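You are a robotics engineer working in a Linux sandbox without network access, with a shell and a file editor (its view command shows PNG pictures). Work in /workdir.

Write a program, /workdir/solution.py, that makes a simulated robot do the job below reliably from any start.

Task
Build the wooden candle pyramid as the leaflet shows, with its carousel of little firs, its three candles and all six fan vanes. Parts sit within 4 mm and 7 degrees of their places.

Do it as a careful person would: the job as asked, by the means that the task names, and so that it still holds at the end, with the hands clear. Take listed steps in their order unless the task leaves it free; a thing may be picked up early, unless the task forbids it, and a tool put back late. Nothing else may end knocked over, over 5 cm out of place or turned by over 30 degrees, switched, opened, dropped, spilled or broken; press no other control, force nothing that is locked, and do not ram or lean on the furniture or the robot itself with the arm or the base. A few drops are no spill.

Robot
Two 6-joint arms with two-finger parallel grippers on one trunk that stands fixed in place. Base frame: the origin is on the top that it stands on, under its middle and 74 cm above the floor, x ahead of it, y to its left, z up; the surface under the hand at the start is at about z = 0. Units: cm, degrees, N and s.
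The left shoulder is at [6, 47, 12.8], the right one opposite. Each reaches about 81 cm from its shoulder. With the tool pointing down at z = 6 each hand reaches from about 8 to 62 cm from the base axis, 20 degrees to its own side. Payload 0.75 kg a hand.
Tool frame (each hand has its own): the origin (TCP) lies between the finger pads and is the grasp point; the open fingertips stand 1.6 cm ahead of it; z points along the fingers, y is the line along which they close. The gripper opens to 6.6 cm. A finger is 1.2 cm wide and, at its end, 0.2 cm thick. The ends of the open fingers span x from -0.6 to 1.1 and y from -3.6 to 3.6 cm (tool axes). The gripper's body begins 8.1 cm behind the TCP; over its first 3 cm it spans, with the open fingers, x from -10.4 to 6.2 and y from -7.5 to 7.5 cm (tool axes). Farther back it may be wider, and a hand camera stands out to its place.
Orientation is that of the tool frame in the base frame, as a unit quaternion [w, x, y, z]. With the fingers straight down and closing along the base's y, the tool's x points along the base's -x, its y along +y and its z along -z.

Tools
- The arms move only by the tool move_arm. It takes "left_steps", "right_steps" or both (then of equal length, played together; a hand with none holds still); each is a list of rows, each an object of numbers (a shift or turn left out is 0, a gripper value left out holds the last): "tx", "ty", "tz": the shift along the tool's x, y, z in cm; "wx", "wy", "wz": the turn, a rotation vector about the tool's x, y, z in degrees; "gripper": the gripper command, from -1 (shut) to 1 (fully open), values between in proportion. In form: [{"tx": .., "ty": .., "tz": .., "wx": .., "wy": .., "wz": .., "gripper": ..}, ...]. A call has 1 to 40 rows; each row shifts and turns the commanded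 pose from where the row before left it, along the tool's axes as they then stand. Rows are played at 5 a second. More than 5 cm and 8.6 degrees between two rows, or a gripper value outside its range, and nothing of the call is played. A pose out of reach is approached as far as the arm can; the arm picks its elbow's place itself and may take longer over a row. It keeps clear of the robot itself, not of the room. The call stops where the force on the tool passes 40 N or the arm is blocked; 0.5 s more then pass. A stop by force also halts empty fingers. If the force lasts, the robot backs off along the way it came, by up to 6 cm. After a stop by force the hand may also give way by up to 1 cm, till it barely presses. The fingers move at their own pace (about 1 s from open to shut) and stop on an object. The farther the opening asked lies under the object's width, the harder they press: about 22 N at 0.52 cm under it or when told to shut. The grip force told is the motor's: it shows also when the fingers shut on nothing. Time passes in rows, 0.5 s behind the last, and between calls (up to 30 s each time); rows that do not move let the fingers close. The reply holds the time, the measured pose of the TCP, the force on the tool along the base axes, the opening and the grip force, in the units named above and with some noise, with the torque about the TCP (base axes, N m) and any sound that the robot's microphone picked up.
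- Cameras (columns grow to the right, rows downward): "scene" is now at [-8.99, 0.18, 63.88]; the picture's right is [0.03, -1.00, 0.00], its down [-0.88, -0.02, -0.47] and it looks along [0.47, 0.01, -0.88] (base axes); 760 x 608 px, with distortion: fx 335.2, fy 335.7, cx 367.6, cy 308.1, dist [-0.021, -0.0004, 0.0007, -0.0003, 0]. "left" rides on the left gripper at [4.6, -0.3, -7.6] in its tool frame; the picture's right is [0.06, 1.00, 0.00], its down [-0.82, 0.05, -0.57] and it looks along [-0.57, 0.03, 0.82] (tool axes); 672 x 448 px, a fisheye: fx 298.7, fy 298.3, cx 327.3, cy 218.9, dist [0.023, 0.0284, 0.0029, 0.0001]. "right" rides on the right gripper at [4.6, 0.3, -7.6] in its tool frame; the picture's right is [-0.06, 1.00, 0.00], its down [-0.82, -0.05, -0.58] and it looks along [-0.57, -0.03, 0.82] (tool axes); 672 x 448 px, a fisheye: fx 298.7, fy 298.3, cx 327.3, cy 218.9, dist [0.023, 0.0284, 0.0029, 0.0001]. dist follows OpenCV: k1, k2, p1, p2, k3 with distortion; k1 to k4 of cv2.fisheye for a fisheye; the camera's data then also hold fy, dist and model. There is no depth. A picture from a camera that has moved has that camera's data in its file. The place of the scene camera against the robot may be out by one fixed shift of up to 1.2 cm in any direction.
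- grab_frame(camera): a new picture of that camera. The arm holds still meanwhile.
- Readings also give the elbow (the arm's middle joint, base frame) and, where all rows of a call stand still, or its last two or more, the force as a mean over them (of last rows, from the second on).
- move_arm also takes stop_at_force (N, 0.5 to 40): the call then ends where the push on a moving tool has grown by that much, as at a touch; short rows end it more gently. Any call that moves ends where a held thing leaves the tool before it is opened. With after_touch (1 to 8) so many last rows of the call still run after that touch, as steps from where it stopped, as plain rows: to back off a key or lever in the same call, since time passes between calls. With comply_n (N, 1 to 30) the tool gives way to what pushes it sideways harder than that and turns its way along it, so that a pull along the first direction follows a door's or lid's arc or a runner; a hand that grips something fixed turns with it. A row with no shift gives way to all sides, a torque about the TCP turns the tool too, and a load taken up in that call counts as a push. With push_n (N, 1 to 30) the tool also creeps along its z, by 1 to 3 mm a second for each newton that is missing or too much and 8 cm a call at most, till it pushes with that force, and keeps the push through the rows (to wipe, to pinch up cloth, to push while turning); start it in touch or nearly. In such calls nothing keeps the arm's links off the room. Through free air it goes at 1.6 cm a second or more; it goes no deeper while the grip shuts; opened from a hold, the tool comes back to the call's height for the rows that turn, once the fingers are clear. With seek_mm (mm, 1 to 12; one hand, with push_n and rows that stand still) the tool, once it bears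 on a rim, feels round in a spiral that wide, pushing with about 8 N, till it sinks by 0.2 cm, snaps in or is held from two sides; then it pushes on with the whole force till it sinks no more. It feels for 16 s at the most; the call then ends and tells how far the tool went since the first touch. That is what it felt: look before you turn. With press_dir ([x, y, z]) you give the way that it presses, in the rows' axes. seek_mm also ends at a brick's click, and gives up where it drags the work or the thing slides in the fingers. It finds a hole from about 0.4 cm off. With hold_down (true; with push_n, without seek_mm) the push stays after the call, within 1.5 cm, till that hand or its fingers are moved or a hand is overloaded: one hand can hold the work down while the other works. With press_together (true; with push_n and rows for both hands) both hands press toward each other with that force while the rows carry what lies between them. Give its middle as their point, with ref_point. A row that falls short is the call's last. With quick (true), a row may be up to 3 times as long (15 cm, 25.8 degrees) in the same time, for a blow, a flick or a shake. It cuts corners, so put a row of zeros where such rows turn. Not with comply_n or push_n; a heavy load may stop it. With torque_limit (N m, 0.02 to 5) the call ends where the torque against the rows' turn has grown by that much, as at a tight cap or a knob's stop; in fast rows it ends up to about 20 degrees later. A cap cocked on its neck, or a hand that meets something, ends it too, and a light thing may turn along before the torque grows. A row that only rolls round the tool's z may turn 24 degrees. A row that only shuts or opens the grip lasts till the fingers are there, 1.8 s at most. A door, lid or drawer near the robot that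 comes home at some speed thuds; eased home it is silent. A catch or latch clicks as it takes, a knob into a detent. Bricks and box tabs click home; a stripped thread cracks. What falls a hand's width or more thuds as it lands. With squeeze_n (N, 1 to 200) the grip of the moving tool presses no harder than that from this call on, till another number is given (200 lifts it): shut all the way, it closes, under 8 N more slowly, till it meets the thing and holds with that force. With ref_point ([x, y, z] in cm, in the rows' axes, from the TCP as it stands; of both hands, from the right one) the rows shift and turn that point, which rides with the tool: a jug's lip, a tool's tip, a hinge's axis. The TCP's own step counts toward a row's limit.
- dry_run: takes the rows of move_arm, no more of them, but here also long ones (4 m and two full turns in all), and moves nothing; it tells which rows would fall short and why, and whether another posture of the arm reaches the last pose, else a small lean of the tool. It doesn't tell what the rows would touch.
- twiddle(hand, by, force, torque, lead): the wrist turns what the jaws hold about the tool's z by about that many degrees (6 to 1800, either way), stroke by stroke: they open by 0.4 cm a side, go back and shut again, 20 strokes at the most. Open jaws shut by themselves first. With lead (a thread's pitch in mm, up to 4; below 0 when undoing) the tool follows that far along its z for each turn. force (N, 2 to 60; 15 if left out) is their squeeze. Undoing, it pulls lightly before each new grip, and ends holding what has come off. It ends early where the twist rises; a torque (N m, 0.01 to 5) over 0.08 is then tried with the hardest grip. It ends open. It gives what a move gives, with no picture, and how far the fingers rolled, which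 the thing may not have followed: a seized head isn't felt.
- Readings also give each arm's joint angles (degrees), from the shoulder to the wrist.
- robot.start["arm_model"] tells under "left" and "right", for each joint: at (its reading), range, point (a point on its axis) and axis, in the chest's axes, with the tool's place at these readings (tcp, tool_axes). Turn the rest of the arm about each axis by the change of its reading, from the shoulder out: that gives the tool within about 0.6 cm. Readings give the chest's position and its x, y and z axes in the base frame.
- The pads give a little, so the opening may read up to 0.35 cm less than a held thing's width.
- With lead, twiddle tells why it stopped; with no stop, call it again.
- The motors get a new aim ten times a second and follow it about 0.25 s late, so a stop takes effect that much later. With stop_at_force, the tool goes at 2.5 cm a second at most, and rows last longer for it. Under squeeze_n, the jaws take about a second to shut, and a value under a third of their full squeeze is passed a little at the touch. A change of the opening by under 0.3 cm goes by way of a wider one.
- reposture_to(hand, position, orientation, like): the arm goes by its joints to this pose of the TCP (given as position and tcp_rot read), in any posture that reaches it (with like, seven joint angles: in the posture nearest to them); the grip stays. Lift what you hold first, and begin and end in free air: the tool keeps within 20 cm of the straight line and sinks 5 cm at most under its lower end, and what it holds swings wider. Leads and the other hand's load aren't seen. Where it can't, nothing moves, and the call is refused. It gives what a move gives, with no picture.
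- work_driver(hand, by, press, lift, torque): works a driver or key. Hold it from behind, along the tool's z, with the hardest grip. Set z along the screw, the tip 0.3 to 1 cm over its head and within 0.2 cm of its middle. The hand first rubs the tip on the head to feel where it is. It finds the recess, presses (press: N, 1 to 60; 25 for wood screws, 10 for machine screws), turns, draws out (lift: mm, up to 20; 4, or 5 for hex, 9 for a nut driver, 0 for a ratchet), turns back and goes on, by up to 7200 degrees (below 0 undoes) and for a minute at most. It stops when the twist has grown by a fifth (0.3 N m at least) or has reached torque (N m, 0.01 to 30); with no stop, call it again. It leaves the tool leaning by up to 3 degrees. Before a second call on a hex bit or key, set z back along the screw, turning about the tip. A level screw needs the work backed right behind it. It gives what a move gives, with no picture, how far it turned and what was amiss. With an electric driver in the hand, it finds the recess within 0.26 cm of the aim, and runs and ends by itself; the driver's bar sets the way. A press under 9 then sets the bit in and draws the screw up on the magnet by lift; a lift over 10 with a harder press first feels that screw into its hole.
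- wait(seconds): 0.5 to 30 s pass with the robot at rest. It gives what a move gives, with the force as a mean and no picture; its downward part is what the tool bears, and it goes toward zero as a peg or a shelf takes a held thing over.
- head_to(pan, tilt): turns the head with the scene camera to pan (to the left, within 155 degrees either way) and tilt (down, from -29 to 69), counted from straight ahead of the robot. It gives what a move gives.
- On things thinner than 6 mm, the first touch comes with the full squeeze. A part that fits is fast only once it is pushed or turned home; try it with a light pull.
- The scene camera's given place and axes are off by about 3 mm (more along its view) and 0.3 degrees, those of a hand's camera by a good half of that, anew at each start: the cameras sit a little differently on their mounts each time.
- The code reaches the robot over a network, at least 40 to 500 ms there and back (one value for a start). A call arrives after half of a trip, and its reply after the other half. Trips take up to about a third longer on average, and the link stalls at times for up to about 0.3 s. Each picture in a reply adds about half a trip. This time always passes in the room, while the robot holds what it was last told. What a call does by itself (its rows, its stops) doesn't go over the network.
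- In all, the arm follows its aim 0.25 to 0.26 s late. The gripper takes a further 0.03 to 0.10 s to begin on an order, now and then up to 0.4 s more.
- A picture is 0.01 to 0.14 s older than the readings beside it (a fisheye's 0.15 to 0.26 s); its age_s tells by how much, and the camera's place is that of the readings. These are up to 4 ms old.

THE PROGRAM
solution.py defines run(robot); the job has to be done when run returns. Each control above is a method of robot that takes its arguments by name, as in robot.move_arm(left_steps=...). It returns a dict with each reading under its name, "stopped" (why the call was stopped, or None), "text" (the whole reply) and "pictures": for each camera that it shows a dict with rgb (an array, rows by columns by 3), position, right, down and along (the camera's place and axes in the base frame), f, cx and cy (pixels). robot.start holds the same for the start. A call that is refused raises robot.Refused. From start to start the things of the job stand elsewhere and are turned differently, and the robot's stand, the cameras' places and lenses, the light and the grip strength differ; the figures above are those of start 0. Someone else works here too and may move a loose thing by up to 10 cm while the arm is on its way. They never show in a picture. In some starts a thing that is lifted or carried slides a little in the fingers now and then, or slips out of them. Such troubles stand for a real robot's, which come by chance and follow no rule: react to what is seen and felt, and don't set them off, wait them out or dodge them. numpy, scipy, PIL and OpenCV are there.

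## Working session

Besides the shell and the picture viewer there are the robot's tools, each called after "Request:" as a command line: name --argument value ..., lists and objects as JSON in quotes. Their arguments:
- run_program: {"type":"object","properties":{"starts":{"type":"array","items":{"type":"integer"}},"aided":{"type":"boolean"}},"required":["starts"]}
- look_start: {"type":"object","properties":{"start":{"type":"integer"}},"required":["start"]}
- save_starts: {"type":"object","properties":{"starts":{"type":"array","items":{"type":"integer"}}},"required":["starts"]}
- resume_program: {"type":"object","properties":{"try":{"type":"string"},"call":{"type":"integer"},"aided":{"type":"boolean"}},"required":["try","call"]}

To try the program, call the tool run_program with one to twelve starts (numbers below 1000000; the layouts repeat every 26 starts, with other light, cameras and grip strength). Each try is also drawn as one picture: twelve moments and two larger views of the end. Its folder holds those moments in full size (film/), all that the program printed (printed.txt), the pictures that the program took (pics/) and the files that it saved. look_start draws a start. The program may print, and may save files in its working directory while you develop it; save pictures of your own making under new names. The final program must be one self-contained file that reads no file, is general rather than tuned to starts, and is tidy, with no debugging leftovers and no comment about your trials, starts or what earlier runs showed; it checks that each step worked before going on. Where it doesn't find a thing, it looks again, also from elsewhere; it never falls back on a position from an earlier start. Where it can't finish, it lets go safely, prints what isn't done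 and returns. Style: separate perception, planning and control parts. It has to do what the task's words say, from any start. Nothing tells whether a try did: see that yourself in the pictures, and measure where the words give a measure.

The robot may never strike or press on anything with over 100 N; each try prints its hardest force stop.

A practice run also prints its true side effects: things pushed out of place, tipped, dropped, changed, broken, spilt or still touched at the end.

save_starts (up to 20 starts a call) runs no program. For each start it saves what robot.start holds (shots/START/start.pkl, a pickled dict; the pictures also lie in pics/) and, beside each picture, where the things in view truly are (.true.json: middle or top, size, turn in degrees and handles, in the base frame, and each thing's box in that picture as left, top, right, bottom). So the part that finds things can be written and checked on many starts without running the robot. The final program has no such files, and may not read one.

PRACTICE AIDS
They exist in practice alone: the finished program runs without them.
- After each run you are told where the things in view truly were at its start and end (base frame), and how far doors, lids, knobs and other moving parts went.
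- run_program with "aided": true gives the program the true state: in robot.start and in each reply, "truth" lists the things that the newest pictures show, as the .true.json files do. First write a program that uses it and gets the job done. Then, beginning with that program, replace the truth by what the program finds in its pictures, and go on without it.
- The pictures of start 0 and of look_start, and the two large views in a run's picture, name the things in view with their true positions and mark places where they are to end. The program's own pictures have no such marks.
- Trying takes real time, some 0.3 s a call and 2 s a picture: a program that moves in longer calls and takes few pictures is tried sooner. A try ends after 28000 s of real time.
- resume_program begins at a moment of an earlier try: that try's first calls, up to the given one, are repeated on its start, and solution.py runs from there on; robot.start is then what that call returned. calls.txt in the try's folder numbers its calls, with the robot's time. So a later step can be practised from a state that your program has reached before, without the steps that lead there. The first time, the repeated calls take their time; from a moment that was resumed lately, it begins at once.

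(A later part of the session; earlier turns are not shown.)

```bash
cd /workdir; cat src/70_steps.py src/25_parts.py
```

```text
# ======================================================================================
# Control 2: the steps that move one part
# ======================================================================================

PARKS = {'left': (25, 43, 28), 'right': (25, -36, 28)}
GAP = 0.45              # how far before its socket a part is lined up
PRESS = 0.9             # how far beyond a touch the soft arm is aimed to press lightly
HOME = 0.2              # how far above its seat a part still counts as home
PEG = 1.3               # the length of a pillar's peg


def sideways(step):
    return np.hypot(step[0], step[1])


class Hands:
    """Moves parts with one hand while the other one's camera watches."""

    def __init__(self, arms, world, eyes, planner):
        self.arms, self.world, self.eyes, self.planner = arms, world, eyes, planner

    def other(self, arm):
        return self.arms[arm is self.arms[0]]

    def can_go(self, arm, hand, width=None):
        """Travel to a hand pose, if there is a free way."""
        route = self.planner.space(arm).route(arm.kin.solve(hand), max(arm.width, width or 0))
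        if route and not (near(hand, arm.pose, 0.3, 1) and abs((width or arm.width) - arm.width) < 0.5):
            arm.travel(route, width)
        return bool(route)

    def go(self, arm, hand, width=None):
        """Travel to a hand pose, with the other arm parked first if it bars the way."""
        other = self.other(arm)
        if not (self.can_go(arm, hand, width) or
                self.can_go(other, self.parking(other)) and self.can_go(arm, hand, width)):
            self.planner.failed.append(hand)
            raise Setback(f'the {arm.side} arm has no free way')

    def parking(self, arm):
        place = np.array(PARKS[arm.side], float)
        return pose(place, rot(heading(place - arm.kin.shoulder) * Z) @ rot(180 * Y))

    def park(self, *arms):
        for arm in arms:
            self.go(arm, self.parking(arm))

    def make_way(self, move):
        """Park the idle arm if it stands in the way of a move."""
        helper = self.other(move.arm)
        if min(self.planner.space_beside(helper, move).clearance(helper.joints, helper.width)) < 2.5:
            self.park(helper)

    def watch(self, move):
        """Let the idle hand watch a move's end if it can; gives the arms that will see it."""
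        helper = self.other(move.arm)
        if any(self.can_go(helper, hand, OPEN)
               for hand in islice(self.planner.watch_poses(helper, move), 4)):
            return [move.arm, helper]
        self.make_way(move)
        return [move.arm]

    def peek(self, arm, spots, distances, subject=None):
        """A view of some points from a hand that goes there for it; None if it cannot."""
        hands = islice(self.planner.lookouts(arm, spots, distances, subject), 3)
        if not self.world.on(arm) and any(self.can_go(arm, hand, OPEN) for hand in hands):
            return self.eyes.look(arm)
        return None

    def examine(self, thing):
        """Look at a thing from near, with either hand in turn, and forget it if it is not there."""
        for arm in self.arms:
            self.park(self.other(arm))
            view = self.peek(arm, thing.sample, (20, 28), thing)
            if view and self.eyes.confirm(view, thing):
                return
        self.world.forget(thing)
        raise Setback(f'a {thing.kind.name} is not in its place')

    def approach(self, move):
        """Stand off from a part, planning the move anew each time that it is seen from near."""
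        part = move.part
        for _ in range(4):
            arm = move.arm
            self.make_way(move)
            self.go(arm, backed(move.hands[0]), viewing_width(move.width))
            if not self.eyes.confirm(self.eyes.look(arm), part):
                self.world.forget(part)
                raise Setback(f'the {part.kind.name} is not where it was')
            move = self.planner.next_move(part.kind, [part])
            if not move:
                break
            if move.arm is arm and near(backed(move.hands[0]), arm.pose, 1.5, 13):
                return move
        raise Setback(f'the {part.kind.name} cannot be taken as it lies')

    def pick(self, move):
        move = self.approach(move)
        arm, part = move.arm, move.part
        self.grasp(move, move.hands[0], move.start.where)
        part.meant_for = move.goal.socket
        arm.follow(arm.line(shifted(arm.pose, move.start.rise * Z), 0.6))
        self.check_hold(part, [arm])

    def grasp(self, move, hand, where):
        """Advance to a hand pose and shut on the move's part, which should then be in this pose."""
        arm, part = move.arm, move.part
        arm.reach(backed(hand, STANDOFF - 1), approach_width(move.width), 0.3)
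        arm.reach(hand)
        if near(hand, arm.pose, 0.7, 6):
            arm.shut()
        if abs(arm.width + PAD_GIVE - move.width) > 0.2 + 0.08 * move.width:
            self.planner.failed.append(hand)
            self.leave(arm, approach_width(max(move.width, arm.width)))
            raise Setback(f'the fingers missed the {part.kind.name}')
        part.put(arm.pose @ inverse(hand) @ where, IN_HAND, arm, about=arm.pose @ PADS)

    def check_hold(self, part, watchers, marks=()):
        """See how a part sits in the fingers, and where it is against some other things."""
        views = [self.eyes.look(arm) for arm in watchers]
        supports = self.eyes.measure(views, [part, *marks])
        if part.host.width < EMPTY:
            raise Setback(f'the {part.kind.name} has left the fingers')
        for thing, seen in zip([part, *marks[:1]], supports):
            if seen < 0.6 * SEEN:
                raise Setback(f'the {thing.kind.name} is not seen where it should be')

    def leave(self, arm, width):
        arm.let_go(width)
        arm.follow(arm.line(backed(arm.pose)))

    def deliver(self, part, shelve=False):
        """Set a held part into its socket, or else lay it down to be taken in a better way."""
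        move = self.planner.delivery(part, shelve)
        if not move:
            raise Setback(f'the {part.kind.name} cannot be set down as it is held')
        self.make_way(move)
        self.go(move.arm, shifted(move.hands[0], move.goal.rise * Z))
        if move.goal.socket:
            self.fit_in(move, self.watch(move))
        else:
            self.lay_down(move)

    def lay_down(self, move):
        arm, part = move.arm, move.part
        self.check_hold(part, [arm])
        down = just_over_table(part, part.pose) @ inverse(part.link.pose)
        arm.follow(arm.line(down, 0.5), free=False)
        part.put(part.pose, PROPPED)
        self.leave(arm, viewing_width(move.width))
        if not self.eyes.confirm(self.eyes.look(arm), part):
            self.world.forget(part)

    def fit_in(self, move, watchers):
        """Bring a part home and let it go; if the fingers kept it short, take it higher up for the rest."""
        for regrips in (2, 1, 0):
            self.bring_home(move, watchers)
            hand = move.arm.pose
            self.release(move, watchers)
            if self.height(move) < HOME or not regrips:
                break
            self.grasp(move, shifted(hand, min(self.height(move) + 0.1, 0.5) * Z), move.part.pose)

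    def release(self, move, watchers):
        """Let a part go in its socket, and see how it sits there."""
        part, socket, short = move.part, move.goal.socket, self.height(move)
        short *= short > HOME
        part.put(self.stations(move)[-1] @ pose(short / 2 * Z) @ socket.droop,
                 socket.spread + short * np.eye(6)[2], move.goal.host, socket)
        self.leave(move.arm, parting_width(move.width))
        if self.eyes.measure([self.eyes.look(watcher) for watcher in watchers], [part])[0] <= SEEN:
            self.examine(part)

    def height(self, move):
        """How far a move's part is above its seat."""
        return step_between(self.stations(move)[-1], move.part.pose)[2]

    def stations(self, move):
        """The poses in which a part meets what it goes into or onto, and then its pose at home."""
        part, socket = move.part, move.goal.socket
        home = nearest_twin(move.goal.host.pose @ socket.pose, part.pose,
                            ROUND if socket.turns else part.kind.symmetry)
        if part.kind is YOKE:
            tip = apply(self.world.built(SPINDLE)[0].pose, 2 * SPINDLE.shape.middle)
            return [pose(tip, home[:3, :3]), home @ pose(PEG * Z), home]
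        return [home @ pose(socket.travel * Z), home]

    def ahead(self, move):
        """The stations that the part has yet to pass, the last one being its home."""
        *gates, home = self.stations(move)
        steps = [step_between(gate, move.part.pose) for gate in gates]
        return [gate for gate, step in zip(gates, steps)
                if step[2] > -ENTERED or sideways(step) > 1] + [home]

    def bring_home(self, move, watchers):
        """Look, line up and push by turns, until the part is home, or nearly so and goes no further."""
        arm, part, before = move.arm, move.part, np.inf
        nearly = np.clip(move.goal.socket.travel / 2, 1, 3)
        marks = [move.goal.host] + (self.world.built(SPINDLE, PILLAR) if part.kind is YOKE else [])
        for _ in range(10):
            self.check_hold(part, watchers, marks)
            (station, *further), height = self.ahead(move), self.height(move)
            if not further and (height < HOME or before - 0.1 < height < nearly):
                return
            if not further or self.line_up(part, station):
                self.push(move)
            before = height
        self.planner.failed.append(arm.pose)
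        raise Setback(f'the {part.kind.name} does not go in')

    def line_up(self, part, gate):
        """Bring a part just before a gate; tells whether it is there without another look."""
        arm, ready = part.host, gate @ pose(GAP * Z)
        hand, miss = ready @ inverse(part.link.pose), step_between(ready, part.pose)
        if sideways(miss) > 2 or not near(ready, part.pose, 9, 14) or arm.kin.slack(arm.kin.solve(hand)) < -4:
            raise Setback(f'the {part.kind.name} is far from where it was meant to be')
        if miss[2] < 0.1 - GAP:
            arm.follow(arm.line(shifted(arm.pose, (0.4 - miss[2]) * Z)))
            return False
        if sideways(miss) < 0.06 and near(ready, part.pose, 0.3, 1.5):
            return True
        close = near(ready, part.pose, 0.8, 3)
        miss = arm.settle(hand, part.link.pose[:3, 3], 0.07 if close else 0.2)
        return close and sideways(miss) < 0.2

    def push(self, move):
        """Press a part on through its next station, stirring it round if it does not yield."""
        arm, part = move.arm, move.part
        station, *further = self.ahead(move)
        grasp = inverse(part.link.pose)
        pressed = station @ pose(-(PRESS if further else 0.5 * PRESS) * Z) @ grasp
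        through = -ENTERED - 0.05 if further else 1
        arm.follow(arm.line(pressed, 0.3 if further else 0.8), free=False)
        if step_between(station, part.pose)[2] > through:
            arm.stir(shifted(pressed, (arm.pose[2, 3] - PRESS - pressed[2, 3]) * Z))
        if len(further) == 1 and step_between(station, part.pose)[2] < through:
            self.push(move)

    def disengage(self):
        """After a setback: see whether a hand still has its part, and draw part and hands clear."""
        for part in self.world.on(*self.arms):
            arm = part.host
            arm.shut()
            gates = [host.pose @ socket.pose @ pose(socket.travel * Z)
                     for host, socket in self.world.vacancies(part.kind)]
            rise = HOVER + max([0] + [gate[2, 3] - part.pose[2, 3] for gate in gates
                                      if sideways(step_between(gate, part.pose)) < 6])
            arm.follow(arm.line(shifted(arm.pose, rise * Z), 0.8))
            if arm.width < EMPTY:
                self.world.forget(part)
        for arm in self.arms:
            if way := self.planner.space(arm).escape():
                arm.travel(way)
# ======================================================================================
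# Perception 2: the catalogue of the kit, its surroundings and the hand
# ======================================================================================

ROUND = 0               # the symmetry of a turned part
RACK_PITCH = 5.28
UPRIGHT = np.eye(4)
LOOSE = (0.04, 1.5, 2)  # the play of a part in a rack or a slot


class Kind:
    """One sort of thing. Its origin is at the foot of its axis, and z is up when it is fitted.

    paint: its main material; symmetry: the turn about z after which it looks the same;
    rests: its poses on a table, the usual one first; grips: the places to hold it;
    sockets: the places where other things go into or onto it.
    """

    def __init__(self, name, shape, paint, symmetry, rests=(UPRIGHT,), grips=(), sockets=(),
                 grain=0.4):
        self.name, self.shape, self.paint, self.symmetry = name, shape.done(), paint, symmetry
        self.rests, self.grips, self.sockets = rests, grips, sockets
        self.cloud = shape.surface(grain)
        self.twins = np.array([turn(angle * Z) for angle in range(0, 360, symmetry or 10)])


class Grip:
    """A place where the pads can hold a part, with the part's width there.

    depth: how far ahead of the TCP it is held; pitch: the hand's best lean from the part's
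    axis; spins: the turns about that axis that suit; roll: a turn of it about the part's x.
    """

    def __init__(self, point, width, cost=0.0, depth=0.6, pitch=35, spins=(0,), roll=0):
        self.frame, self.width, self.cost = pose(point, rot(roll * X)), width, cost
        self.pad, self.pitch, self.spins = np.array([0.33, 0, depth]), pitch, spins


class Socket:
    """Where a kind of part sits when it is home, and how far it travels in contact before.

    play: the sigmas of its shift, lean and spin there; turns: whether it spins freely;
    droop: by how much it tips under its own weight.
    """

    def __init__(self, kind, place, travel, yaw=0, play=(0.02, 0.5, 2), turns=False, droop=0):
        self.kind, self.pose, self.travel = kind, pose(place, rot(yaw * Z)), travel
        shift, lean, spin = play
        self.spread, self.turns = (shift, shift, 0.05, lean, lean, spin), turns
        self.droop = pivot(travel / 2 * Z, droop * Y)


def lying(height, tilt=90):
    return pose(height * Z, rot(tilt * Y))


def spindle_kind():
    shape = Shape()
    shape.lathe([(0.25, 0), (0.39, 0.3), (0.39, 17.2), (0.25, 17.5)], BRASS)
    return Kind('spindle', shape, BRASS, ROUND, [lying(0.4)],
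                [Grip(7.5 * Z, 0.8), Grip(10 * Z, 0.8, 0.4), Grip(13 * Z, 0.8, 1)],
                [Socket(DISC, 3 * Z, 14.5, play=(0.03, 1, 10), turns=True),
                 Socket(HUB, 15.6 * Z, 1.9, play=(0.03, 3, 10), turns=True)])


def pillar_kind():
    shape = Shape()
    peg = [(0.25, 0), (0.38, 0.35), (0.38, 1.3)]
    half = [(0.8, 1.3), (0.8, 2.46), (0.6, 2.88), (0.73, 3.29), (0.6, 3.85), (0.76, 5.3)]
    shape.lathe(peg, BEECH)
    shape.lathe(half + [(r, 12.1 - z) for r, z in half[::-1]], NAVY)
    shape.lathe([(r, 12.1 - z) for r, z in peg[::-1]], BEECH)
    return Kind('pillar', shape, NAVY, ROUND, [lying(0.8)],
                [Grip(6.05 * Z, 1.6), Grip(10.2 * Z, 1.6, 1)])


def candle_kind():
    shape = Shape()
    shape.lathe([(0.55, 0), (0.7, 0.3), (0.7, 5.79), (0.2, 6.5)], WHITE)
    return Kind('candle', shape, WHITE, ROUND, [lying(0.7), UPRIGHT],
                [Grip(4 * Z, 1.4), Grip(5 * Z, 1.4, 0.3)])


def fir_kind():
    shape = Shape()
    shape.lathe([(0.16, 0), (0.29, 0.25), (0.29, 0.78)], BEECH)
    shape.lathe([(1.235, 0.78), (1.235, 1.57), (0.815, 2.42), (1.03, 2.42), (0.49, 3.73),
                 (0.735, 3.73), (0.09, 5.4)], GREEN)
    return Kind('fir', shape, GREEN, ROUND, [UPRIGHT, lying(0.12, 36), lying(1.56, 103.3)],
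                [Grip(1.6 * Z, 2.45, depth=1.15), Grip(2.8 * Z, 2.0, 1.5, depth=1.0)])


def vane_kind():
    shape = Shape()
    shape.box((-0.68, 0.68), (-0.215, 0.215), (0, 2.48), BEECH)
    shape.box((0.6, 1.5), (-0.215, 0.215), (1.45, 2.48), BEECH)
    shape.box((1.46, 3.49), (-0.585, 0.585), (1.42, 2.53), BEECH)
    blade = [(x, side * y, z) for x, y in ((3.47, 0.6), (9.1, 2.11), (10.09, 1.62), (10.47, 0.1))
             for side in (-1, 1) for z in (-0.13, 0.13)]
    shape.block(apply(pose(1.98 * Z, rot(30.3 * X)), blade), BEECH)
    rests = [pose(height * Z, rot(pitch * Y) @ rot(roll * X)) for roll, pitch, height in VANE_RESTS]
    places = ((0.15, 2.2, 0.45, 0, 0), (2.35, 2, 1.17, 2, 0), (2.35, 2, 1.11, 3, 90),
              (2.35, 2, 1.11, 3, -90), (2.35, 2, 1.17, 3, 180), (0.15, 2, 0.45, 3, 180))
    grips = [Grip((x, 0, z), width, cost + spin / 150, 1.1, 0, [spin], roll)
             for (x, z, width, cost, roll), spin in product(places, (0, 180))]
    return Kind('vane', shape, BEECH, 360, rests, grips)


def hub_kind():
    shape = Shape()
    shape.lathe([(2.9, 0.03), (2.9, 2.42)], BEECH)
    shape.lathe([(0.37, 2.42), (0.66, 3.2), (0.585, 4.06), (0.06, 4.82)], BRASS)
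    for angle in range(0, 360, 60):
        shape.slot((1.05, 2.46), (-0.24, 0.24), 2.42, turn(angle * Z))
    return Kind('hub', shape, BEECH, 60, grips=[Grip(1.5 * Z, 5.8, spins=range(0, 60, 10))],
                sockets=[Socket(VANE, polar(1.755, a, 1.07), 1.35, a, (0.02, 1, 0.7), droop=2.6)
                         for a in range(0, 360, 60)])


def disc_kind():
    shape = Shape()
    shape.lathe([(4.78, 0.03), (4.78, 1.19)], WHITE)
    shape.lathe([(1.0, 1.19), (1.0, 2.8)], WHITE)
    shape.hole(2.8 * Z, 0.42)
    for angle in (0, 120, 240):
        shape.hole(polar(3.21, angle, 1.19), 0.315)
    return Kind('disc', shape, WHITE, 120, grips=[Grip(2.35 * Z, 2.0, 0, 1.0, 50, range(0, 120, 10))],
                sockets=[Socket(FIR, polar(3.21, a, 0.46), 0.73) for a in (0, 120, 240)])


def yoke_kind():
    shape = Shape()
    shape.lathe([(1.4, 0.03), (1.4, 2.8)], RED)
    shape.hole(2.8 * Z, 0.465)
    for angle in (0, 120, 240):
        shape.box((1.25, 5.56), (-0.69, 0.69), (0.1, 1.0), RED, turn(angle * Z))
        shape.lathe([(1.2, 0.03), (1.2, 1.11)], RED, polar(6.61, angle))
        shape.hole(polar(6.61, angle, 1.11), 0.44)
    return Kind('yoke', shape, RED, 120, grips=[Grip(2.2 * Z, 2.8, 0, 0.9, 35, range(0, 120, 10))])


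def base_kind():
    shape = Shape()
    shape.block([polar(10.8, a, z) for a in range(0, 360, 60) for z in (0.07, 2)], WALNUT)
    shape.lathe([(1.095, 2), (1.095, 3.4)], BRASS)
    shape.hole(3.4 * Z, 0.41)
    sockets = [Socket(SPINDLE, 0.4 * Z, 3.0, play=(0.02, 0.7, 0.1)),
               Socket(YOKE, 11.5 * Z, 6.4, 60, (0.08, 0.3, 1))]
    for angle in (0, 120, 240):
        shape.lathe([(1.18, 2), (1.18, 3.58)], BRASS, polar(8.31, angle))
        shape.hole(polar(8.31, angle, 3.58), 0.72)
        shape.hole(polar(6.61, angle + 60, 2), 0.39)
        sockets += [Socket(CANDLE, polar(8.31, angle, 2.03), 1.55),
                    Socket(PILLAR, polar(6.61, angle + 60, 0.72), 1.28)]
    return Kind('base', shape, WALNUT, 120, sockets=sockets, grain=0.6)


def rack_kind(name, paint, size, contents):
    """A bar with a row of holes; contents lists (kind, depth of its hole)."""
    length, width, height = size
    shape, sockets = Shape(), []
    shape.box((-length / 2, length / 2), (-width / 2, width / 2), (0.07, height), paint)
    for i, (kind, depth) in enumerate(contents):
        mouth = np.array([(i - (len(contents) - 1) / 2) * RACK_PITCH, 0.93 * (kind is VANE), height])
        sockets.append(Socket(kind, mouth - depth * Z, depth, 90, LOOSE, droop=3.5 * (kind is VANE)))
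        if kind is VANE:
            shape.slot((-0.24, 0.24), (-0.71, 0.71), 0, pose(mouth))
        elif kind is FIR:
            shape.hole(mouth, 0.31)
    return Kind(name, shape, paint, 360, sockets=sockets, grain=0.7)


def mat_kind():
    shape = Shape()
    shape.box((-17.5, 17.5), (-36.5, 36.5), (0, 0.07), FELT)
    return Kind('mat', shape, FELT, 180, grain=20)


def surroundings_kind():
    """What stands round the mat: the leaflet on its stand and the kits to either side."""
    shape = Shape()
    shape.block([(x, y, z) for y in (-22.2, 20.5) for x, z in ((17, 0), (30.6, 27.5), (31, 0))],
                CLUTTER, edges=False)
    for xs, ys, height in (((-17, 17), (-46, -40.5), 1.5), ((-15, 15), (-75, -50), 9.5),
                           ((16, 32), (-75, -53), 28), ((-17, 2), (55, 75), 9),
                           ((0, 16), (60, 75), 28), ((-18, 18), (-50, -37.5), 0.1)):
        shape.box(xs, ys, (0, height), CLUTTER, edges=False)
    return Kind('surroundings', shape, CLUTTER, 360, grain=1.0)


def trunk_kind():
    """The fixed parts of the robot: the post of its head and the feet of its arms."""
    shape = Shape()
    shape.lathe([(5.2, 0), (5.2, 4.5), (4.3, 12)], BLACK, 0.4 * X)
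    shape.block([polar(3, a, z) + x * X for a in range(0, 360, 45) for x, z in ((0, 12), (-11, 52))],
                BLACK, edges=False)
    for y in (-47, 47):
        shape.lathe([(10.3, 0), (10.3, 1.2), (6.8, 1.2), (6.8, 8), (5.5, 16)], BLACK,
                    np.array([6, y, 0]))
    return Kind('trunk', shape, BLACK, 360, grain=0.9)


@lru_cache(maxsize=None)
def hand_shape(width):
    """The gripper at this opening, in the tool's axes. Only its fingers have edges."""
    shape = Shape()
    for side in (-1, 1):
        tip = [(x, y, 1.616) for x in (-0.117, 0.874) for y in (0, 0.17)]
        root = [(x, y, -5) for x in (-2.523, 2.15) for y in (0.665, 3.155)]
        knuckle = [(x, y, z) for y in (0.685, 2.9) for x, z in (
            (2, -3.8), (2.9, -4.9), (2.9, -5.7), (2.1, -7.9), (-1.9, -7.9), (-2.55, -5.6),
            (-2.47, -4.9))]
        for corners, edges in ((tip + root, True), (knuckle, False)):
            shape.block((np.array(corners) + width / 2 * Y) * (1, side, 1), BLACK, edges)
    shape.rows = [row for row in shape.rows if row[2] > -4.8]
    shape.box((-2.6, 2.6), (-7.5, 7.5), (-10.6, -8.1), BLACK, edges=False)
    shape.box((2.6, 6.2), (-1.8, 1.8), (-10, -8.1), BLACK, edges=False)
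    shape.block([(x, y, z) for y in (-2.7, 2.7) for x, z in (
        (-2.6, -12), (-8.5, -9.6), (-10.4, -10.2), (-11, -12.8), (-7, -14.4), (-2.6, -14))],
        BLACK, edges=False)
    shape.block([polar(3.6, a, z) for a in range(0, 360, 45) for z in (-22.5, -10.6)],
                BLACK, edges=False)
    return shape.done()


VANE_RESTS = [(-31, 9.3, 0.2), (151, 5.2, 2.8), (-90, -9.6, 0.33), (90, -9.6, 0.33)]
PILLAR, CANDLE, FIR, VANE = pillar_kind(), candle_kind(), fir_kind(), vane_kind()
HUB, DISC, YOKE = hub_kind(), disc_kind(), yoke_kind()
SPINDLE = spindle_kind()
BASE, MAT, SURROUNDINGS, TRUNK = base_kind(), mat_kind(), surroundings_kind(), trunk_kind()
RACKS = (rack_kind('vane rack', WALNUT, (30, 4.2, 2.6), [(VANE, 1.35)] * 6),
         rack_kind('candle rack', BEECH, (30, 4, 2), [(FIR, 0.78)] * 3 + [(CANDLE, 1.4)] * 3),
         rack_kind('pillar rack', BEECH, (19.9, 4.4, 2.6), [(PILLAR, 1.3)] * 3 + [(SPINDLE, 2.0)]))

# The leaflet's steps after the base: which parts, and how many.
LEAFLET = {SPINDLE: 1, DISC: 1, FIR: 3, PILLAR: 3, YOKE: 1, CANDLE: 3, HUB: 1, VANE: 6}
```

```bash
cd /workdir/dev; cat x_drop.py; cat lg.sh; cat tail.py; cat dbg.py
```

```text
# practice only: lets each part fall once, to exercise the recovery
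_KINDS_TO_DO = [SPINDLE, PILLAR, CANDLE]; _NODROP = []
_only = [None]; _dropped = set(); _rng = np.random.default_rng()
_todo = World.to_do
World.to_do = lambda s: [k for k in _todo(s) if _only[0] in (None, k)]
_build = Builder.build
def _b(s):
    _dropped.clear()
    for k in _KINDS_TO_DO:
        _only[0] = k; _build(s)
    _only[0] = None
Builder.build = _b
_pick = Hands.pick
def _p(s, move):
    racked = move.part.socket
    _pick(s, move)
    part = move.part; key = part.kind, len(s.world.built(part.kind))
    if key in _dropped or part.kind in _NODROP or (part.kind is VANE and not racked): return
    _dropped.add(key); arm = part.host
    arm.follow(arm.line(shifted(arm.pose, np.r_[_rng.uniform(-1, 1, 2), _rng.uniform(0.5, 3)])))
    arm.send([arm.aim] * 6, OPEN)
    arm.follow(arm.line(shifted(backed(arm.pose, 3), 3 * Z)))
    raise Setback('test drop')
Hands.pick = _p
_adv = Builder.advance
def _advance(s, k):
    if _S['t'] > 1500: raise RuntimeError('time cap')
    _adv(s, k)
Builder.advance = _advance
PATIENCE = 5
#!/bin/bash
# compact log: lg.sh run from to [grep]
sed -E "s/\| (left|right) joints allow a turn about the tool's z of: \[[^]]*\]//; s/array\(//g; s/\]\)/]/g; s/ +/ /g; s/\[ /[/g; s/ \]/]/g; s/ ,/,/g; s/g\[\] //; s/ cpu[0-9.]*//; s/([^0-9])0\./\1./g; s/, / /g" /workdir/runs/$1/log.txt | awk -v a=${2:-0} -v b=${3:-99999} '{n=substr($1,2)+0; if (n>=a && n<=b) print}' | grep -E "${4:-.}"


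# ---------------------------------------------------------------- development wrapper
import pickle as _pk, time as _tm, os as _os, traceback as _tb, io as _io
np.set_printoptions(precision=2, suppress=True, linewidth=200)
_LOG = open('log.txt', 'w'); _S = dict(n=0, t=0, k=0, truth=None, B=None, moves=[])
def note(*a): print('[%d %.0fs]' % (_S['n'], _S['t']), *a, file=_LOG, flush=True)
class Proxy:
    def __init__(s, r): s._r = r; s.start = r.start; s.Refused = r.Refused
    def __getattr__(s, name):
        f = getattr(s._r, name)
        def g(**kw):
            _S['n'] += 1
            o = f(**kw); _S['t'] = o.get('t', _S['t'])
            if o.get('truth'): _S['truth'] = o['truth']
            if name == 'move_arm':
                side = 'left' if 'left_steps' in kw else 'right'; rows = kw[side + '_steps']
                opt = {k: v for k, v in kw.items() if 'steps' not in k and k != 'press_dir'}
                _S['last'] = '%s n%d %s g%s F%s w%.2f gf%s %s' % (side[0], len(rows), opt or '', [round(r['gripper'], 2) for r in rows if 'gripper' in r], o[side + '_wrist_force'], o[side + '_gripper_width'], o[side + '_grasp_force'], o['stopped'] or '')
                extra = [l for l in o['text'].split('\n') if not l.startswith(('left_', 'right_', 'chest', 'head', 't:'))]
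                if extra: _S['last'] += ' | ' + ' '.join(extra)[:400]
            return o
        return g
def _wrap(cls, name, after=None, before=None):
    f = getattr(cls, name, None)
    if f is None: return
    def g(*a, **k):
        b = before(*a, **k) if before else None
        t0 = _tm.process_time(); r = f(*a, **k); _S['cpu'] = _tm.process_time() - t0
        if after: after(r, b, *a, **k)
        return r
    setattr(cls, name, g)
def _nm(t): return t.kind.name if isinstance(t, Thing) else t.side
def _desc(t): return '%s@%s tilt%.1f yaw%.0f' % (t.kind.name, t.pose[:3, 3], angle_between(t.pose[:3, 2], Z), heading(t.pose[:3, 0]))
_KINDS = {k.name: k for k in (*LEAFLET, *RACKS, BASE, MAT, SURROUNDINGS, TRUNK)}
class _P(_pk.Pickler):
    def persistent_id(s, o):
        if isinstance(o, Kind): return ('k', o.name)
        if isinstance(o, Socket): return [('s', k.name, k.sockets.index(o)) for k in _KINDS.values() if o in k.sockets][0]
        if isinstance(o, Proxy): return ('r',)
        if isinstance(o, type) and globals().get(o.__name__) is o and not o.__module__.startswith('scipy'): return ('c', o.__name__)
        if isinstance(o, Shape):
            for k in _KINDS.values():
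                if k.shape is o: return ('h', k.name)
            return ('w', round(2 * abs(o.corners[0][0, 1]), 2))
        if isinstance(o, np.ndarray) and o.ndim == 3 and o.shape[0] > 400:
            return ('i', cv2.imencode('.png', o)[1].tobytes()) if o.dtype == np.uint8 else ('n',)
class _U(_pk.Unpickler):
    def persistent_load(s, p):
        return {'k': lambda: _KINDS[p[1]], 's': lambda: _KINDS[p[1]].sockets[p[2]], 'r': lambda: _S.get('robot'), 'c': lambda: globals()[p[1]], 'h': lambda: _KINDS[p[1]].shape,
                'w': lambda: hand_shape(p[1]), 'n': lambda: None, 'i': lambda: cv2.imdecode(np.frombuffer(p[1], np.uint8), 1)}[p[0]]()
def _dump(name, o):
    _os.makedirs('dbg', exist_ok=True)
    with open('dbg/' + name + '.pkl', 'wb') as f: _P(f).dump(o)
def _truth(t):
    T = _S['truth']; T = (T['things'] if isinstance(T, dict) else T) or []
    c = [x for x in T if x['name'].split()[-1] == t.kind.name]
    if not c: return ''
    x = min(c, key=lambda x: np.linalg.norm(x['centre'] - t.middle))
    return 'TRUE %s tilt%s yaw%s z%s est%s' % (x['centre'], x['tilt'], x['yaw'], x['foot_top_z'], t.middle)
def _send(r, b, s, aims, width=None, **k):
    _S['moves'].append(dict(n=_S['n'], side=s.side, aim=s.kin.solve(aims[-1]), read=s.kin.solve(s.read), aims=np.array([s.kin.solve(a) for a in aims])))
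    note('   mv', _S['last'], 'at', s.pose[:3, 3])
def _mv(m): return m and '%s %s w%.2f cost %.2f %s q %s' % (_desc(m.part), m.arm.side, m.width, m.cost, 'to %s' % m.goal.where[:3, 3] + ('' if m.goal.socket else ' RELAY'), [m.arm.kin.solve(h).round() for h in m.hands])
def _hooks():
    _wrap(Arm, 'send', _send)
    _wrap(Setback, '__init__', lambda r, b, s, *a: note('SETBACK', *a, '|', _S.get('last')))
    _wrap(Arm, 'follow', lambda r, b, s, path, *a, **k: note('      miss', s.kin.forward(path[-1])[:3, 3] - s.pose[:3, 3], 'dq', path[-1] - s.joints))
    _wrap(Arm, 'settle', lambda r, b, s, *a, **k: note('  settled', r))
    _wrap(Arm, 'stir', lambda r, b, s, *a, **k: note('  stirred', s.pose[:3, 3] - b), lambda s, *a: s.pose[:3, 3])
    _wrap(Eyes, 'discover', lambda r, b, s, v: len(b) < len(s.world.things) and note('discover', [_desc(t) for t in s.world.things if t not in b], 'cpu%.1f' % _S['cpu']), lambda s, v: list(s.world.things))
    _wrap(Eyes, 'review', lambda r, b, *a, **k: note(' review', r and 'GONE', [_desc(t) for t in r], 'cpu%.1f' % _S['cpu']), lambda s, v, *a, **k: _dump('%04d_review' % _S['n'], (s, v)))
    _wrap(World, 'forget', lambda r, b, s, t: note('FORGET', _desc(t)))
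    _wrap(Eyes, 'register', lambda r, b, s, a, v, first: note('register', a.side, r, 'support %.2f' % support([(v, t) for t in s.landmarks()]), 'cpu%.1f' % _S['cpu']))
    _wrap(Eyes, 'calibrate', lambda r, b, s, vs: (note('calibrate', [a.kin.bias for a in s.arms], 'trim', step_between(np.eye(4), vs[-1].trim.pose), _truth(s.world.of(BASE)[0]), 'cpu%.1f' % _S['cpu']), _dump('calib', (s, vs))))
    _wrap(Eyes, 'measure', lambda r, b, s, vs, ts, *a: note('  measure', ['%s %.2f' % (_desc(t), x) for t, x in zip(ts, r)], 'trims', [step_between(np.eye(4), v.trim.pose) for v in vs], _truth(ts[0]), 'cpu%.1f' % _S['cpu']), lambda s, vs, ts, *a: a or _dump('%04d_measure' % _S['n'], (s, vs, ts, a)))
    _wrap(Eyes, 'confirm', lambda r, b, s, v, t: note('  confirm', r, _desc(t), 'moved %.2f' % np.linalg.norm(t.middle - b), 'cpu%.1f' % _S['cpu']), lambda s, v, t: (_dump('%04d_confirm' % _S['n'], (s, v, t)), t.middle)[1])
    _wrap(Planner, 'next_move', lambda r, b, s, *a: note(' plan', _mv(r), 'cpu%.1f' % _S['cpu']))
    _wrap(Planner, 'delivery', lambda r, b, s, *a: note(' delivery', _mv(r), 'cpu%.1f' % _S['cpu']))
    _wrap(Space, 'route', lambda r, b, s, *a: (r is None or _S['cpu'] > 2) and note('  ROUTE', s.arm.side, r and len(r), 'cpu%.1f' % _S['cpu']))
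    _wrap(Space, 'route', lambda r, b, s, *a: r is None and _dump('%04d_route' % _S['n'], (s, a)))
    _wrap(Hands, 'watch', lambda r, b, s, m: note(' watch', len(r), s.other(m.arm).pose[:3, 3]))
    _wrap(Hands, 'check_hold', lambda r, b, s, p, *a: note('  hold w%.2f' % p.host.width, 'moved in hand', step_between(nearest_twin(b, p.link.pose, p.kind.symmetry), p.link.pose)), lambda s, p, *a: p.link.pose)
    _wrap(Hands, 'ahead', lambda r, b, s, m: note('  rel', len(r), step_between(r[0], m.part.pose)))
    _wrap(Hands, 'push', lambda r, b, s, m: note('  pushed', step_between(s.stations(m)[-1], m.part.pose), _S['last'][:40]))
    _wrap(Hands, 'fit_in', lambda r, b, s, m, w: note(' FITTED', m.part.kind.name, step_between(s.stations(m)[-1], m.part.pose), _truth(m.part)))
    _wrap(Builder, 'advance', None, lambda s, k: (note('=====', s.world.to_do()[0].name, len(s.world.built(s.world.to_do()[0])) + 1, k), _dump('ck%04d' % _S['n'], s)))
_run = run
def run(robot):
    _S['n'] = 0; _S.get('hooked') or _hooks(); _S['hooked'] = 1; robot = _S['robot'] = Proxy(robot)
    try:
        if RESUME:
            _S['n'] = int(RESUME[-8:-4]); B = _U(open(RESUME, 'rb')).load(); B.build()
        else: _run(robot)
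    except Exception:
        note(_tb.format_exc()); print(_tb.format_exc()[-600:])
    _pk.dump(_S['moves'], open('moves.pkl', 'wb')); print('calls', _S['n'], 't', _S['t'])
from load import *
import os
RESUME=''
_cwd=os.getcwd(); os.chdir('/tmp'); 
import load
load.RESUME=''
exec(open('/workdir/dev/tail.py').read(),load.__dict__); os.chdir(_cwd)
def ld(run,name):
    f=sorted(glob.glob(f'/workdir/runs/{run}/dbg/{name}*'))[0]
    o=load._U(open(f,'rb')).load()
    def fix(x):
        if isinstance(x,View): x.smooth=cv2.GaussianBlur(x.rgb.astype(np.float32),(0,0),0.6)
        elif isinstance(x,(list,tuple)):
            for y in x: fix(y)
    fix(o)
    if run[:3]=='009' and isinstance(o,tuple) and isinstance(o[0],Eyes):
        for t in o[0].world.things:
            if is_held(t): t.link.info=np.linalg.inv(covariance(IN_HAND,PADS,t.link.pose))
            elif t.socket: t.link.info=Thing(t.kind,t.pose,t.socket.spread,t.host,t.socket).link.info; t.link.mean=t.link.mean@t.socket.droop
    return o
def show(run,ns,size=440,pad=40,cols=4,out='/tmp/a.png',dots=True):
    ims=[]
    for n in ns:
        r=run
        if ':' in str(n): r,n=n.split(':'); r=run[:9]+r
        if glob.glob(f'/workdir/runs/{r}/dbg/%04d_confirm*'%int(n)):
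            E,v,t=ld(r,'%04d_confirm'%int(n)); print(n,E.confirm(v,t)); vs,ts=[v],[t]
        else: E,vs,ts,a=ld(r,'%04d_measure'%int(n)); print(n,np.round(E.measure(vs,ts,*a),2))
        for v in vs:
            im=np.ascontiguousarray(overlay(v,[t for t in v.things if getattr(t,'kind',None) not in (MAT,TRUNK)] if dots else [E.world.things[0]],size,ts[0] if pad else None,pad=pad)); ims.append((n,im))
    rows=[[]]
    for n,im in ims:
        im=im.copy(); cv2.putText(im,str(n),(4,16),0,.5,(255,255,0),1)
        if sum(i.shape[1] for i in rows[-1])+im.shape[1]>cols*size: rows.append([])
        rows[-1].append(im)
    W=max(sum(i.shape[1] for i in r) for r in rows); pad_=lambda i,h,w:np.pad(i,((0,h-i.shape[0]),(0,w-i.shape[1]),(0,0)))
    rows=[np.hstack([pad_(i,max(j.shape[0] for j in r),i.shape[1]) for i in r]) for r in rows]
    cv2.imwrite(out,np.vstack([pad_(r,r.shape[0],W) for r in rows])[...,::-1])
if __name__=='__main__':
    kw=dict(a.split('=') for a in sys.argv[2:] if '=' in a)
    show(sys.argv[1],[a for a in sys.argv[2:] if '=' not in a],**{k:int(v) for k,v in kw.items()})
```

```bash
cd /workdir/runs; for s in 260 264 266 270; do echo == $s; cat 015_start$s/printed.txt | cut -c1-110 | head -40; done
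```

```text
== 260
Setback: test drop
Setback: no spindle is found that can be taken
Setback: no spindle is found that can be taken
Setback: no spindle is found that can be taken
Setback: no spindle is found that can be taken
Setback: test drop
Setback: test drop
Setback: no pillar is found that can be taken
Setback: no pillar is found that can be taken
Setback: no pillar is found that can be taken
Setback: no pillar is found that can be taken
Setback: test drop
Setback: the candle is not seen where it should be
Setback: test drop
Setback: the candle cannot be taken as it lies
Setback: the candle cannot be taken as it lies
Setback: the candle cannot be taken as it lies
Setback: the candle cannot be taken as it lies
Not fitted: 1 x spindle, 1 x disc, 3 x fir, 2 x pillar, 1 x yoke, 2 x candle, 1 x hub, 6 x vane
calls 563 t 1266.0
== 264
Setback: test drop
Setback: no spindle is found that can be taken
Setback: no spindle is found that can be taken
Setback: no spindle is found that can be taken
Setback: no spindle is found that can be taken
Setback: test drop
Setback: test drop
Setback: no pillar is found that can be taken
Setback: no pillar is found that can be taken
Setback: no pillar is found that can be taken
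Setback: no pillar is found that can be taken
Setback: test drop
Setback: the candle is not seen where it should be
Setback: test drop
Setback: the candle is not where it was
Setback: no candle is found that can be taken
Setback: the candle is not where it was
Setback: no candle is found that can be taken
Setback: no candle is found that can be taken
Setback: no candle is found that can be taken
Setback: no candle is found that can be taken
Setback: no candle is found that can be taken
Not fitted: 1 x spindle, 1 x disc, 3 x fir, 2 x pillar, 1 x yoke, 1 x candle, 1 x hub, 6 x vane
calls 673 t 1542.2
== 266
Setback: test drop
Setback: the spindle is not where it was
Setback: the spindle is not where it was
Setback: the spindle is not where it was
Setback: no spindle is found that can be taken
Setback: test drop
Setback: test drop
Setback: the pillar is not where it was
Setback: no pillar is found that can be taken
Setback: the pillar is not where it was
Setback: no pillar is found that can be taken
Setback: test drop
Setback: the candle is not seen where it should be
Setback: test drop
Setback: the candle is not where it was
Setback: no candle is found that can be taken
Setback: the candle is not where it was
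Setback: the candle is not where it was
Not fitted: 1 x spindle, 1 x disc, 3 x fir, 2 x pillar, 1 x yoke, 2 x candle, 1 x hub, 6 x vane
calls 397 t 999.3
== 270
Setback: test drop
Setback: test drop
Setback: the pillar is not seen where it should be
Setback: test drop
Setback: no pillar is found that can be taken
Setback: no pillar is found that can be taken
Setback: no pillar is found that can be taken
Setback: no pillar is found that can be taken
Setback: test drop
Setback: the candle is not seen where it should be
Setback: test drop
Setback: no candle is found that can be taken
Setback: no candle is found that can be taken
Setback: the candle is not where it was
Setback: no candle is found that can be taken
Not fitted: 1 x disc, 3 x fir, 2 x pillar, 1 x yoke, 2 x candle, 1 x hub, 6 x vane
calls 446 t 992.4
```

```bash
cd /workdir/dev; ./lg.sh 015_start264 0 110 'SETBACK|plan|review|FORGET|discover|=====' | cut -c1-170 | head -30; echo; ./lg.sh 015_start270 330 400 'SETBACK|plan|FORGET|discover|=====' | cut -c1-170 | head -30; ls ../runs/015_start264 ../runs/015_start264/film | head -40
```

```text
[4 9s] discover ['mat@[38.93 6.23 -.02] tilt.0 yaw0' 'surroundings@[38.93 6.23 -.02] tilt.0 yaw0' 'base@[29.85 7.65 -.] tilt.0 yaw2' 'vane rack@[38.31 30.02 .] tilt.0 yaw
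[26 82s] FORGET fir@[15.64 -2.59 -.] tilt.2 yaw0
[26 82s] FORGET fir@[15.88 21.08 -.] tilt.2 yaw-0
[26 82s] FORGET fir@[50.78 13.34 -.] tilt.0 yaw0
[26 82s] FORGET vane@[6.9 33.22 .2] tilt32.2 yaw-118
[26 82s] FORGET vane@[35.42 42.77 .2] tilt32.2 yaw-124
[26 82s] FORGET vane@[61.93 37.59 .2] tilt32.4 yaw17
[26 82s] FORGET disc@[22.86 -24.23 -.] tilt.1 yaw49
[29 86s] discover ['fir@[15.79 -2.98 -.] tilt.1 yaw-0' 'fir@[16.1 20.79 -.] tilt.1 yaw0' 'fir@[51.1 12.92 -.] tilt.0 yaw0' 'vane@[7.09 33.01 .2] tilt32.2 yaw-118' 'vane@[
[29 86s] review [] []
[29 86s] ===== spindle 1 0
[29 86s] plan spindle@[40.46 -9.01 .62] tilt.6 yaw95 right w.80 cost .61 to [30.07 7.27 .41] q [[36. 45. 62. 31. 75. -97.] [67. 43. 65. -4. 42. 8.]]
[31 94s] plan spindle@[40.52 -8.99 .64] tilt1.9 yaw95 right w.80 cost .15 to [30.07 7.27 .41] q [[36. 45. 62. 33. 76. -98.] [67. 43. 65. -4. 42. 8.]]
[39 108s] SETBACK test drop | r n6 F[-7.3 -4.0 -3.5] w6.60 gf.0 
[41 111s] FORGET spindle@[42.15 -9.73 13.87] tilt2.3 yaw95
[44 117s] discover ['spindle@[55.51 -17.55 .4] tilt90.0 yaw-12']
[44 117s] review [] []
[44 117s] ===== spindle 1 1
[44 117s] plan None
[47 122s] FORGET spindle@[55.51 -17.55 .4] tilt90.0 yaw-12
[47 122s] discover ['spindle@[50.51 -16.39 .4] tilt90.0 yaw-17']
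[47 122s] review [] []
[47 122s] plan None
[49 125s] review [] []
[49 125s] plan None
[51 128s] FORGET spindle@[50.51 -16.39 .4] tilt90.0 yaw-17
[51 128s] review [] []
[53 132s] review [] []
[55 135s] review [] []
[57 139s] review [] []

[338 764s] ===== candle 2 0
[338 764s] plan candle@[46.2 23.63 .62] tilt.7 yaw94 left w1.40 cost .47 to [21.41 6.6 2.03] q [[-26. 29. 92. -16. 42. 40.] [-74. 23. 99. 15. 43. -41.]]
[341 774s] plan candle@[46.26 23.64 .61] tilt.3 yaw94 left w1.40 cost .19 to [21.41 6.6 2.03] q [[-26. 29. 92. -14. 43. 39.] [-74. 23. 99. 15. 43. -41.]]
[349 786s] SETBACK test drop | l n6 F[-.5 .6 -2.6] w6.60 gf.0 
[351 789s] FORGET candle@[46.32 25.01 12.54] tilt.5 yaw94
[355 795s] discover ['candle@[48.13 10.83 .7] tilt89.9 yaw-178']
[355 795s] ===== candle 2 1
[355 795s] plan None
[358 800s] FORGET candle@[34.11 -31.12 .7] tilt90.0 yaw-1
[358 800s] FORGET candle@[48.13 10.83 .7] tilt89.9 yaw-178
[358 800s] discover ['candle@[48.13 10.83 .7] tilt89.9 yaw-178' 'candle@[34.06 -31.1 .7] tilt90.0 yaw9']
[358 800s] plan None
[360 804s] FORGET candle@[48.13 10.83 .7] tilt89.9 yaw-178
[360 804s] FORGET candle@[34.06 -31.1 .7] tilt90.0 yaw9
[360 804s] discover ['candle@[48. 10.72 .7] tilt90.0 yaw-178' 'candle@[-5.18 55.66 .7] tilt90.0 yaw179']
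[360 804s] plan None
[362 809s] FORGET candle@[48. 10.72 .7] tilt90.0 yaw-178
[362 809s] discover ['candle@[47.93 10.93 .7] tilt90.0 yaw3']
[362 809s] plan None
[364 813s] plan None
[366 819s] FORGET candle@[47.93 10.93 .7] tilt90.0 yaw3
[366 819s] discover ['candle@[47.93 10.76 .69] tilt90.0 yaw-176']
[366 819s] plan None
[368 822s] FORGET candle@[47.93 10.76 .69] tilt90.0 yaw-176
[368 822s] discover ['candle@[48.04 10.68 .7] tilt90.0 yaw-177']
[368 822s] plan None
[370 826s] FORGET candle@[48.04 10.68 .7] tilt90.0 yaw-177
[370 826s] discover ['candle@[48.09 10.91 .7] tilt89.8 yaw-178']
[370 826s] plan None
[373 836s] plan None
../runs/015_start264:
calls.txt
dbg
film
film.png
log.txt
moves.pkl
pics
printed.txt
solution.py

../runs/015_start264/film:
00_0s.png
01_335s.png
02_583s.png
03_789s.png
04_924s.png
05_1066s.png
06_1131s.png
07_1286s.png
08_1344s.png
09_1419s.png
10_1480s.png
11_1542s.png
```

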